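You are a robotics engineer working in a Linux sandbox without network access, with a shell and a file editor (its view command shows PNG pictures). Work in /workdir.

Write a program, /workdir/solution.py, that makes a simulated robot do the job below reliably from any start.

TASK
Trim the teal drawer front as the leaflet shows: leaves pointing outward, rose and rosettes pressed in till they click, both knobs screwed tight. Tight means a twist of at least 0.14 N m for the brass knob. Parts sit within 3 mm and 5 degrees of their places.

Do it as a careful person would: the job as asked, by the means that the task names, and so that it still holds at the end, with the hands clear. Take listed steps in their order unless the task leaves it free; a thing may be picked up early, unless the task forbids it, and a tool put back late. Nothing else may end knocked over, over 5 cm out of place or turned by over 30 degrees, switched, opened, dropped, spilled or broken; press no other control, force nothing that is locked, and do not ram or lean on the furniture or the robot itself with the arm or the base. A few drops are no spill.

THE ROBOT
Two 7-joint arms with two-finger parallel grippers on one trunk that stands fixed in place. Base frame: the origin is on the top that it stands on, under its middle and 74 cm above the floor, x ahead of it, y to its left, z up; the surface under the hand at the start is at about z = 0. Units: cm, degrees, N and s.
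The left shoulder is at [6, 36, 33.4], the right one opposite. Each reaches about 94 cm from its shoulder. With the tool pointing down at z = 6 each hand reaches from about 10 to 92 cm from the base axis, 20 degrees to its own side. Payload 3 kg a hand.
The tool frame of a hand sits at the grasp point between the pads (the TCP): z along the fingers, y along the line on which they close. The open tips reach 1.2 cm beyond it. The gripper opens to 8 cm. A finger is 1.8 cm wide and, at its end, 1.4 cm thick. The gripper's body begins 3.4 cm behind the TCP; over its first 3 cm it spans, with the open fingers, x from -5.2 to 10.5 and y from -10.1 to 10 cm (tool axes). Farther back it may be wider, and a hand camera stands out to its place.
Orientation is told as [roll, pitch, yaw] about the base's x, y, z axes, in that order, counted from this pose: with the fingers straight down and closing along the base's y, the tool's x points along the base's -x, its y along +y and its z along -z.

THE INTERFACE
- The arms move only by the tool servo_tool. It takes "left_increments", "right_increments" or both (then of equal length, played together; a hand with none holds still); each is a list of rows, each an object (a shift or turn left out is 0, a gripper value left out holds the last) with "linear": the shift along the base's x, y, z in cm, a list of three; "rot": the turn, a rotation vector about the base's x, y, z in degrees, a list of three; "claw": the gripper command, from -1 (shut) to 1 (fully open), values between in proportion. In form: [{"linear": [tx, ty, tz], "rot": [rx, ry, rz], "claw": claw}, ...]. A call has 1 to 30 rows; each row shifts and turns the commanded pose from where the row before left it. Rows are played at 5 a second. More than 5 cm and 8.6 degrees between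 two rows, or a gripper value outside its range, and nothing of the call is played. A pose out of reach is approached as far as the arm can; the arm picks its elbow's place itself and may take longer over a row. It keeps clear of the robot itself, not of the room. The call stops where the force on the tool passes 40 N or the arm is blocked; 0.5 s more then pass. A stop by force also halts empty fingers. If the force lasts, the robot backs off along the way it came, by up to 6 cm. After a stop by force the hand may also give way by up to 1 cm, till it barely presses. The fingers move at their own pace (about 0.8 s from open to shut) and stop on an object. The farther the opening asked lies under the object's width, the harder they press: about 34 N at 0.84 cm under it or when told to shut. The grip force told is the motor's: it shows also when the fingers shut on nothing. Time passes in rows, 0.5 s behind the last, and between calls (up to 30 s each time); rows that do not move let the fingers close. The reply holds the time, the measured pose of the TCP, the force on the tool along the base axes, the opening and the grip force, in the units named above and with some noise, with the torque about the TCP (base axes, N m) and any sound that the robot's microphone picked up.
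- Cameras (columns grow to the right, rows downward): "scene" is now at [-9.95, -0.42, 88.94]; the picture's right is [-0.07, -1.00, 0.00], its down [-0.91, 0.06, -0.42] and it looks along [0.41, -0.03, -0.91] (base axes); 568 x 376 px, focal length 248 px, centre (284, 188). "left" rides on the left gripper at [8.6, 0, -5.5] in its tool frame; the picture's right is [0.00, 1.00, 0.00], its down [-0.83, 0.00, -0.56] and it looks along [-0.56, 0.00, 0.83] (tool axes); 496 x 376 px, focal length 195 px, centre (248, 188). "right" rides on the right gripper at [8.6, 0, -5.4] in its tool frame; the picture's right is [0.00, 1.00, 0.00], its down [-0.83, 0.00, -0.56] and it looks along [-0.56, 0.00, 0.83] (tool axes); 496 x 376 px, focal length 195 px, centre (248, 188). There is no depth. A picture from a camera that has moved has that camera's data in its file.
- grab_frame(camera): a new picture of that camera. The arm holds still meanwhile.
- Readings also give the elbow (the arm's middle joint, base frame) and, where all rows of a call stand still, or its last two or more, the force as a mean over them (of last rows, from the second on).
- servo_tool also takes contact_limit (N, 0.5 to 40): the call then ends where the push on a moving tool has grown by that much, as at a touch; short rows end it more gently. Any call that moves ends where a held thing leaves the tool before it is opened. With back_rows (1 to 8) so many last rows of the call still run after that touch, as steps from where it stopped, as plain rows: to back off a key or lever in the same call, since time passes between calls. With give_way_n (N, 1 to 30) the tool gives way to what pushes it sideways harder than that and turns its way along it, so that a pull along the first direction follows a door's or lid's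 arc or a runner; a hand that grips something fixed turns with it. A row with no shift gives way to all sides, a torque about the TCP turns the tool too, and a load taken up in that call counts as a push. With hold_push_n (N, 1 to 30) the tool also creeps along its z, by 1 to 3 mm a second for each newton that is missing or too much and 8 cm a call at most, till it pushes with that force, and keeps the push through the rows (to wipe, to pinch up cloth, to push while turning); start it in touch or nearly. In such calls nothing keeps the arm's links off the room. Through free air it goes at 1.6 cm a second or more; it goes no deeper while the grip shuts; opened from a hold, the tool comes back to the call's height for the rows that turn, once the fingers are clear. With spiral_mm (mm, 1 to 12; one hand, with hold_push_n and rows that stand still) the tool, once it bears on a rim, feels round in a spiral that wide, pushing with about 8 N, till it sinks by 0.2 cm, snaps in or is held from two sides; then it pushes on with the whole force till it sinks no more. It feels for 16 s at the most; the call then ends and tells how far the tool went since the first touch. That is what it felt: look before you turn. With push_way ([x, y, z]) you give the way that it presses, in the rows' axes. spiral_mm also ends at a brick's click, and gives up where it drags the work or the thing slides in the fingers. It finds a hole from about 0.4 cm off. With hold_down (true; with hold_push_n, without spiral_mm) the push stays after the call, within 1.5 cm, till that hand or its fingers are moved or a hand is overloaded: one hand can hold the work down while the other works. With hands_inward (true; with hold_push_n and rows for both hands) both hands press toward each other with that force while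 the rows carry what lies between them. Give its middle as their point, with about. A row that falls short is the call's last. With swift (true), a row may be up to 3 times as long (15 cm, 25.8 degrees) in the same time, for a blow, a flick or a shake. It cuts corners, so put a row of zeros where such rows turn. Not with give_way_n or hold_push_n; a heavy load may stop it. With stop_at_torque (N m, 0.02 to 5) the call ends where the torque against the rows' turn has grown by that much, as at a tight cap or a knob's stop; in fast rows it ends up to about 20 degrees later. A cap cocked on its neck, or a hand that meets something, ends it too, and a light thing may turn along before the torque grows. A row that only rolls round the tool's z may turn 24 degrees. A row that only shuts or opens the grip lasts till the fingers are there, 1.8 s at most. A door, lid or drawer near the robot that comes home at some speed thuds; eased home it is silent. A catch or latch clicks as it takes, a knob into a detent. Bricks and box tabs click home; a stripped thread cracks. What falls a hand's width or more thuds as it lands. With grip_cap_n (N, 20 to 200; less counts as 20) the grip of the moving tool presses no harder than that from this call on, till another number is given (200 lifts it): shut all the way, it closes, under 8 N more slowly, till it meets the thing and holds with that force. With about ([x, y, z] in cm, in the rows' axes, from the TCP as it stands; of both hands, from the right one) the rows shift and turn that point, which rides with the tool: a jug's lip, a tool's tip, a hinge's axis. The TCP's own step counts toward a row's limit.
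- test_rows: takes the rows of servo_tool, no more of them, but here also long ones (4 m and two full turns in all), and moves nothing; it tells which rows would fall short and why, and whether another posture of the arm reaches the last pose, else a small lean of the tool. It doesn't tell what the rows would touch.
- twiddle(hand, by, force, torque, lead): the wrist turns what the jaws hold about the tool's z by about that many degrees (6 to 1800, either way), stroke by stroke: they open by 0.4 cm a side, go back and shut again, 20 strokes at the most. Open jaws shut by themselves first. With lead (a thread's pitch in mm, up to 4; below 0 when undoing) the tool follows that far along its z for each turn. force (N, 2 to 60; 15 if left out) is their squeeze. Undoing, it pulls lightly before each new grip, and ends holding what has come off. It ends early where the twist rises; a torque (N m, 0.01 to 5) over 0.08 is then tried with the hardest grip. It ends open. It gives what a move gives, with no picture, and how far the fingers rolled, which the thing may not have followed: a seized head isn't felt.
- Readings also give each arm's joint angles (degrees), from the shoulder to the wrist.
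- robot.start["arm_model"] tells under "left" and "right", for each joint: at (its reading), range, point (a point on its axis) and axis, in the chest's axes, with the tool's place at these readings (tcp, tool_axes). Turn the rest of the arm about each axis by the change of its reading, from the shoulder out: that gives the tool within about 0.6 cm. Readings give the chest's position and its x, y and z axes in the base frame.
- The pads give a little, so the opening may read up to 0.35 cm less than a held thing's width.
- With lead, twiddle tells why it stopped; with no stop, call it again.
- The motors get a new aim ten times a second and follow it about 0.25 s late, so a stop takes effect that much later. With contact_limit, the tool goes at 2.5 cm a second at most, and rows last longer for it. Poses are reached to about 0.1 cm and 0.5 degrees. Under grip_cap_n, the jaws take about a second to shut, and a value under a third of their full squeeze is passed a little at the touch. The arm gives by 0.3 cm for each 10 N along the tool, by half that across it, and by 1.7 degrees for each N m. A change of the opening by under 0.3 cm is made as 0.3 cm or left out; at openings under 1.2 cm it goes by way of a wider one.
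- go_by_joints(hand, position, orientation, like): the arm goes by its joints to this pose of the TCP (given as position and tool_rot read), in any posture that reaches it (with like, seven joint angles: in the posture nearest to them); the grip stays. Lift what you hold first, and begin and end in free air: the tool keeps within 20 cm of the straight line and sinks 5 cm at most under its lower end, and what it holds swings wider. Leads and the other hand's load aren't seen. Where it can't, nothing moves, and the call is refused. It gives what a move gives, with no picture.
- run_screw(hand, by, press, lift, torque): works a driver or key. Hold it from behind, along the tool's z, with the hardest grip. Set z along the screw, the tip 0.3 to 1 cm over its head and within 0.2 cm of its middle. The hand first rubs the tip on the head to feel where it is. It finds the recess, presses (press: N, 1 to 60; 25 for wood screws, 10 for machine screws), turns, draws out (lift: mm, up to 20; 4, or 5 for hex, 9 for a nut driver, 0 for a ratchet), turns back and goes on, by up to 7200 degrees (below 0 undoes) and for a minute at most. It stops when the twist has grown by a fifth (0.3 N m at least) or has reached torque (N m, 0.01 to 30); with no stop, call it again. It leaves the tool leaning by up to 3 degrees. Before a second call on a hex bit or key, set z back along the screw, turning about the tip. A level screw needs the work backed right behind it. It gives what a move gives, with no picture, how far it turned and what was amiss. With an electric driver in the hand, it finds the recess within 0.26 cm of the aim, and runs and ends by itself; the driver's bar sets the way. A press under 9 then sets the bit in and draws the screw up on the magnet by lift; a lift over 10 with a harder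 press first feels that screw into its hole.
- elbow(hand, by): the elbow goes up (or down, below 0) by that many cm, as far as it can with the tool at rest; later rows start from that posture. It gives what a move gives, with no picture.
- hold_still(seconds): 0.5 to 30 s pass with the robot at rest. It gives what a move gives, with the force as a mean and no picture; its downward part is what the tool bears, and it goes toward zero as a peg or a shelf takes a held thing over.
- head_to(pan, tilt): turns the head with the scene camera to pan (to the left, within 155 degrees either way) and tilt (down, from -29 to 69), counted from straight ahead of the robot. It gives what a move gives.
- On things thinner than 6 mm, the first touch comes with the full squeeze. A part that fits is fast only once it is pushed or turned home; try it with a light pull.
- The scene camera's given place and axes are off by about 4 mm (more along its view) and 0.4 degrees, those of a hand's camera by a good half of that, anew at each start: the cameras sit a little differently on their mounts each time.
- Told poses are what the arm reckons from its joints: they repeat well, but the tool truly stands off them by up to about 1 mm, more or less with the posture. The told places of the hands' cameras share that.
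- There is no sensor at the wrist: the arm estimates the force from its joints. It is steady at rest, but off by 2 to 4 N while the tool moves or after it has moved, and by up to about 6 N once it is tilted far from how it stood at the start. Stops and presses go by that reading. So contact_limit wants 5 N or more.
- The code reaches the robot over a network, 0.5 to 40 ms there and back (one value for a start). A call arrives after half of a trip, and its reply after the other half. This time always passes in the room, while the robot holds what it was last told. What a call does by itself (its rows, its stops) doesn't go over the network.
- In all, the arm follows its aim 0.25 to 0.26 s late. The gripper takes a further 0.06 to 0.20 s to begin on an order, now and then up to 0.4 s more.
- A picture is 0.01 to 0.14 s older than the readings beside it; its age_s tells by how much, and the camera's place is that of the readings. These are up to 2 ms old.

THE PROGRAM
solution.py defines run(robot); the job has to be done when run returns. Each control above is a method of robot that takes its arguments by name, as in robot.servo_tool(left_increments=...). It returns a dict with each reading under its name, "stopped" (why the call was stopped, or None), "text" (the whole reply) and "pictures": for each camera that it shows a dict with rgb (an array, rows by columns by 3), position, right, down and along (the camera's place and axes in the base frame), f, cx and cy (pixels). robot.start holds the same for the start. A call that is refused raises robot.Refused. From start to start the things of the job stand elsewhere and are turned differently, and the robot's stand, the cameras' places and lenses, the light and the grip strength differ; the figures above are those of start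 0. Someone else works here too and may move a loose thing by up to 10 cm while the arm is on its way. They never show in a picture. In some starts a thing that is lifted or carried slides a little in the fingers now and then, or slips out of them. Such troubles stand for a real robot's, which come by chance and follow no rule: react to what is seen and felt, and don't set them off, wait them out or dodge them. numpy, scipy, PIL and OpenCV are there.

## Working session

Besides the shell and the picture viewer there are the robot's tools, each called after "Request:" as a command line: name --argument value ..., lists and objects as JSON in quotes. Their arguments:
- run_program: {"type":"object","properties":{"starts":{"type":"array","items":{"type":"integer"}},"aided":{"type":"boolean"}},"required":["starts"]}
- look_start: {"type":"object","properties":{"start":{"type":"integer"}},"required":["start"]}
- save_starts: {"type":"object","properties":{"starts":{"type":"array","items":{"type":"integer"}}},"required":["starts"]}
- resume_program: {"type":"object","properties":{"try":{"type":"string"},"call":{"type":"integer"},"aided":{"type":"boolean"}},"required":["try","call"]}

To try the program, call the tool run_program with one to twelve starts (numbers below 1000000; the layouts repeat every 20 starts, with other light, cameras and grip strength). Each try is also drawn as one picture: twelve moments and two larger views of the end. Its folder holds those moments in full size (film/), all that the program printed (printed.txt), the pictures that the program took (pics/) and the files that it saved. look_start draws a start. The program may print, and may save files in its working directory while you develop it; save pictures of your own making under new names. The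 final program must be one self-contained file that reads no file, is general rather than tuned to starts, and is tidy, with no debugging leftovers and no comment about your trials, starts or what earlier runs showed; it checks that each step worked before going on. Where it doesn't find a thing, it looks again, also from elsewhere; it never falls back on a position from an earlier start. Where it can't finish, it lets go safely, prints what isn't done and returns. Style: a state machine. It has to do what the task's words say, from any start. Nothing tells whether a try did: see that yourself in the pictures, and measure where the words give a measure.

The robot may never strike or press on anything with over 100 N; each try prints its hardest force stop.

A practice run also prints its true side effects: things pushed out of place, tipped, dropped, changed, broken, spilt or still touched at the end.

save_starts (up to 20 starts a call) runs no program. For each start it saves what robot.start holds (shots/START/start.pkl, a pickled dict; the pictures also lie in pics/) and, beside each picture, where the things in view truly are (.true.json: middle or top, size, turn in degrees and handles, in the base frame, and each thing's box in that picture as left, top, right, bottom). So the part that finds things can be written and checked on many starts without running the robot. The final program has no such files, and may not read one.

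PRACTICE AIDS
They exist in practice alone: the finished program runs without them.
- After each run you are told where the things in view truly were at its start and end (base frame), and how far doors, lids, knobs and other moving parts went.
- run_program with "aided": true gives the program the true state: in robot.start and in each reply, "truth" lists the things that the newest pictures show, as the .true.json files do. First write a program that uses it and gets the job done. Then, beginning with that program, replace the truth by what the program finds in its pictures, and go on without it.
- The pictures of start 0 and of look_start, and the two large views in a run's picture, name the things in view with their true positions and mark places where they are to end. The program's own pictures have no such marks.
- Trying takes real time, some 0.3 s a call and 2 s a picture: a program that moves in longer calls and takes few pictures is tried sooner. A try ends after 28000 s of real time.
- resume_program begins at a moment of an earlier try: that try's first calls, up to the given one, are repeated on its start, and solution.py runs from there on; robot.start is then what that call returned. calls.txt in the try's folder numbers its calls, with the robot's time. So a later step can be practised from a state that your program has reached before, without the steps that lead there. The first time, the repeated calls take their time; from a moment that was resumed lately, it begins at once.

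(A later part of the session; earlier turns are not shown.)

```bash
cd /workdir && f=runs/019_start25/log.txt; n=$(grep -n "TROUBLE release" $f | head -1 | cut -d: -f1); sed -n "$((n-22)),$((n+4))p" $f | cut -c1-420; f=$(grep -l "finds no way to .27" runs/01[89]*/log.txt); echo $f; n=$(grep -n "finds no way to .27" $f | head -1 | cut -d: -f1); sed -n "$((n-8)),$((n))p" $f | cut -c1-260
```

```text
260  398.7 servo l 25.73 -35.42 9.95 | 0.3 -8.2 -119.9 F -1.9 -0.6 1.4 g 4.29 0.0   
261   picture p055_rosette2
HOVER [-0.21 -0.1   0.  ] 0.1 0.67
262  400.1 servo l 25.36 -35.49 6.42 | 0.1 -8.2 -119.9 F -1.1 0.7 1.8 g 4.29 0.1   
263  400.8 servo l 25.4 -35.5 6.47 | -0.3 -8.1 -119.9 F -2.6 -0.1 0.4 g 4.29 0.0   
264  402.6 servo l 25.52 -35.54 4.22 | 0.1 -7.8 -120.0 F -1.8 -0.4 0.2 g 4.29 0.0  {'contact_limit': 10} 
265  404.0 servo l 25.51 -35.54 4.21 | 0.1 -7.8 -120.0 F -1.8 -0.5 0.2 g 2.82 34.2   
266  405.6 servo l 25.49 -35.52 5.43 | 0.1 -7.8 -120.0 F -1.7 -0.3 -0.6 g 2.82 33.7   
267  407.1 servo l 25.44 -35.47 9.88 | -0.3 -8.1 -119.9 F -2.3 -0.7 -2.4 g 2.82 33.9   
268   picture p056_rosette2
HOLES [[0.01, 0.07, 0.0]]
269  410.4 servo l 36.95 -7.53 9.94 | 0.0 -8.2 -120.0 F -0.8 0.7 -0.3 g 2.78 34.0   
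270   picture p057_rosette2
271  411.3 servo l 36.99 -7.44 9.86 | 0.0 -8.1 -120.0 F -0.9 0.5 -1.0 g 2.78 33.6   
272  412.6 servo l 37.04 -7.44 6.17 | 0.1 -7.7 -120.3 F -2.6 1.5 -0.8 g 2.78 33.5   
273  415.7 servo l 37.04 -7.46 5.17 | 0.1 -7.7 -120.3 F -2.7 0.5 1.5 g 2.78 34.2  {'contact_limit': 6} stopped in row 12 (left hand): TOUCH
INSERT [ 0.07 -0.02  0.36]
274  421.6 servo l 36.82 -7.41 5.2 | 1.1 -7.8 -120.1 F -1.0 0.5 0.3 g 2.78 33.8  {'hold_push_n': 10, 'push_way': [0, 0, -1], 'spiral_mm': 4} the left tool went since the first touch: [-0.23, 0.08, 0.04] | stopped in row 3 (left hand): it sank and bears again, or is held from two sides; the commanded pose is now the measured one
SPIRAL [-0.15  0.03  0.39]
275  424.2 servo l 36.87 -7.47 5.01 | 1.2 -7.8 -120.0 F -5.2 8.4 27.9 g 2.78 34.6  {'hold_push_n': 28, 'push_way': [0, 0, -1]} heard: snap
276  425.6 servo l 36.86 -7.45 5.0 | 1.1 -7.8 -120.0 F -1.2 0.6 2.0 g 4.0 0.1   
277  426.6 servo l 36.83 -7.43 4.71 | 1.0 -7.8 -119.9 F -1.6 -1.0 0.8 g 3.97 0.1   stops so far: 1, the hardest at 40 N | stopped in row 2 (left hand): the force on the tool passed its limit at 40 N (the readings are from after the stop); the commanded pose is now the measured one
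TROUBLE release rosette2 Trouble('the left arm was stopped: stopped in row 2 (left hand): the force on the tool passed its limit at 40 N (the readings are from after the stop); the commanded pose is now the measured one')
DEV the left arm was stopped: stopped in row 2 (left hand): the force on the tool passed its limit at 40 N (the readings are from after the stop); the commanded pose is now the measured one
278  427.5 servo l 36.85 -7.42 4.72 | 1.0 -7.8 -120.0 F -1.6 -0.4 1.4 g 5.98 0.0   stops so far: 1, the hardest at 40 N
279  429.2 servo l 36.83 -7.39 9.95 | 1.0 -7.8 -119.9 F -0.4 1.5 -0.6 g 5.98 0.0   stops so far: 1, the hardest at 40 N
280  431.2 go_by l 51.64 22.85 32.01 | 8.5 8.5 -56.9 F -0.5 -0.4 -0.2 g 5.98 0.0 [-2, -11, 21, 133, -9, 60, -34]  stops so far: 1, the hardest at 40 N
runs/018_start4/log.txt
295  457.9 go_by r 33.56 32.92 14.7 | 0.1 0.7 169.0 F 1.7 -0.9 1.4 g 2.69 0.0 [58, 48, 14, 76, -13, 58, -94]  
   REFUSED go_by_joints it found no way there; nothing moved [27.4 36.  10. ] [  64.   54.   13.   72.  -13.   56. -100.]
296  458.9 go_by r 35.44 37.05 20.54 | -7.4 2.1 168.7 F 0.9 -0.4 0.0 g 2.69 0.1 [58, 49, 15, 67, -14, 58, -94]  
297  459.7 go_by r 30.97 39.51 17.21 | -7.4 2.0 176.5 F 0.7 -0.4 0.6 g 2.69 0.0 [63, 53, 14, 64, -14, 57, -99]  
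   REFUSED go_by_joints it found no way there; nothing moved [27.4 36.  10. ] [  64.   54.   13.   72.  -13.   56. -100.]
298  460.5 go_by r 29.14 37.95 13.57 | -4.1 1.5 177.9 F 1.2 0.2 0.6 g 2.69 0.1 [63, 53, 14, 69, -14, 56, -99]  
   REFUSED go_by_joints it found no way there; nothing moved [27.4 36.  10. ] [  64.   54.   13.   72.  -13.   56. -100.]
   REFUSED go_by_joints it found no way there; nothing moved [32.  42.2 31.2] [ 63.  45.  14.  61. -14.  56. -99.]
TROUBLE approach short9 Trouble('the right arm finds no way to [27. 36. 10.]')
```

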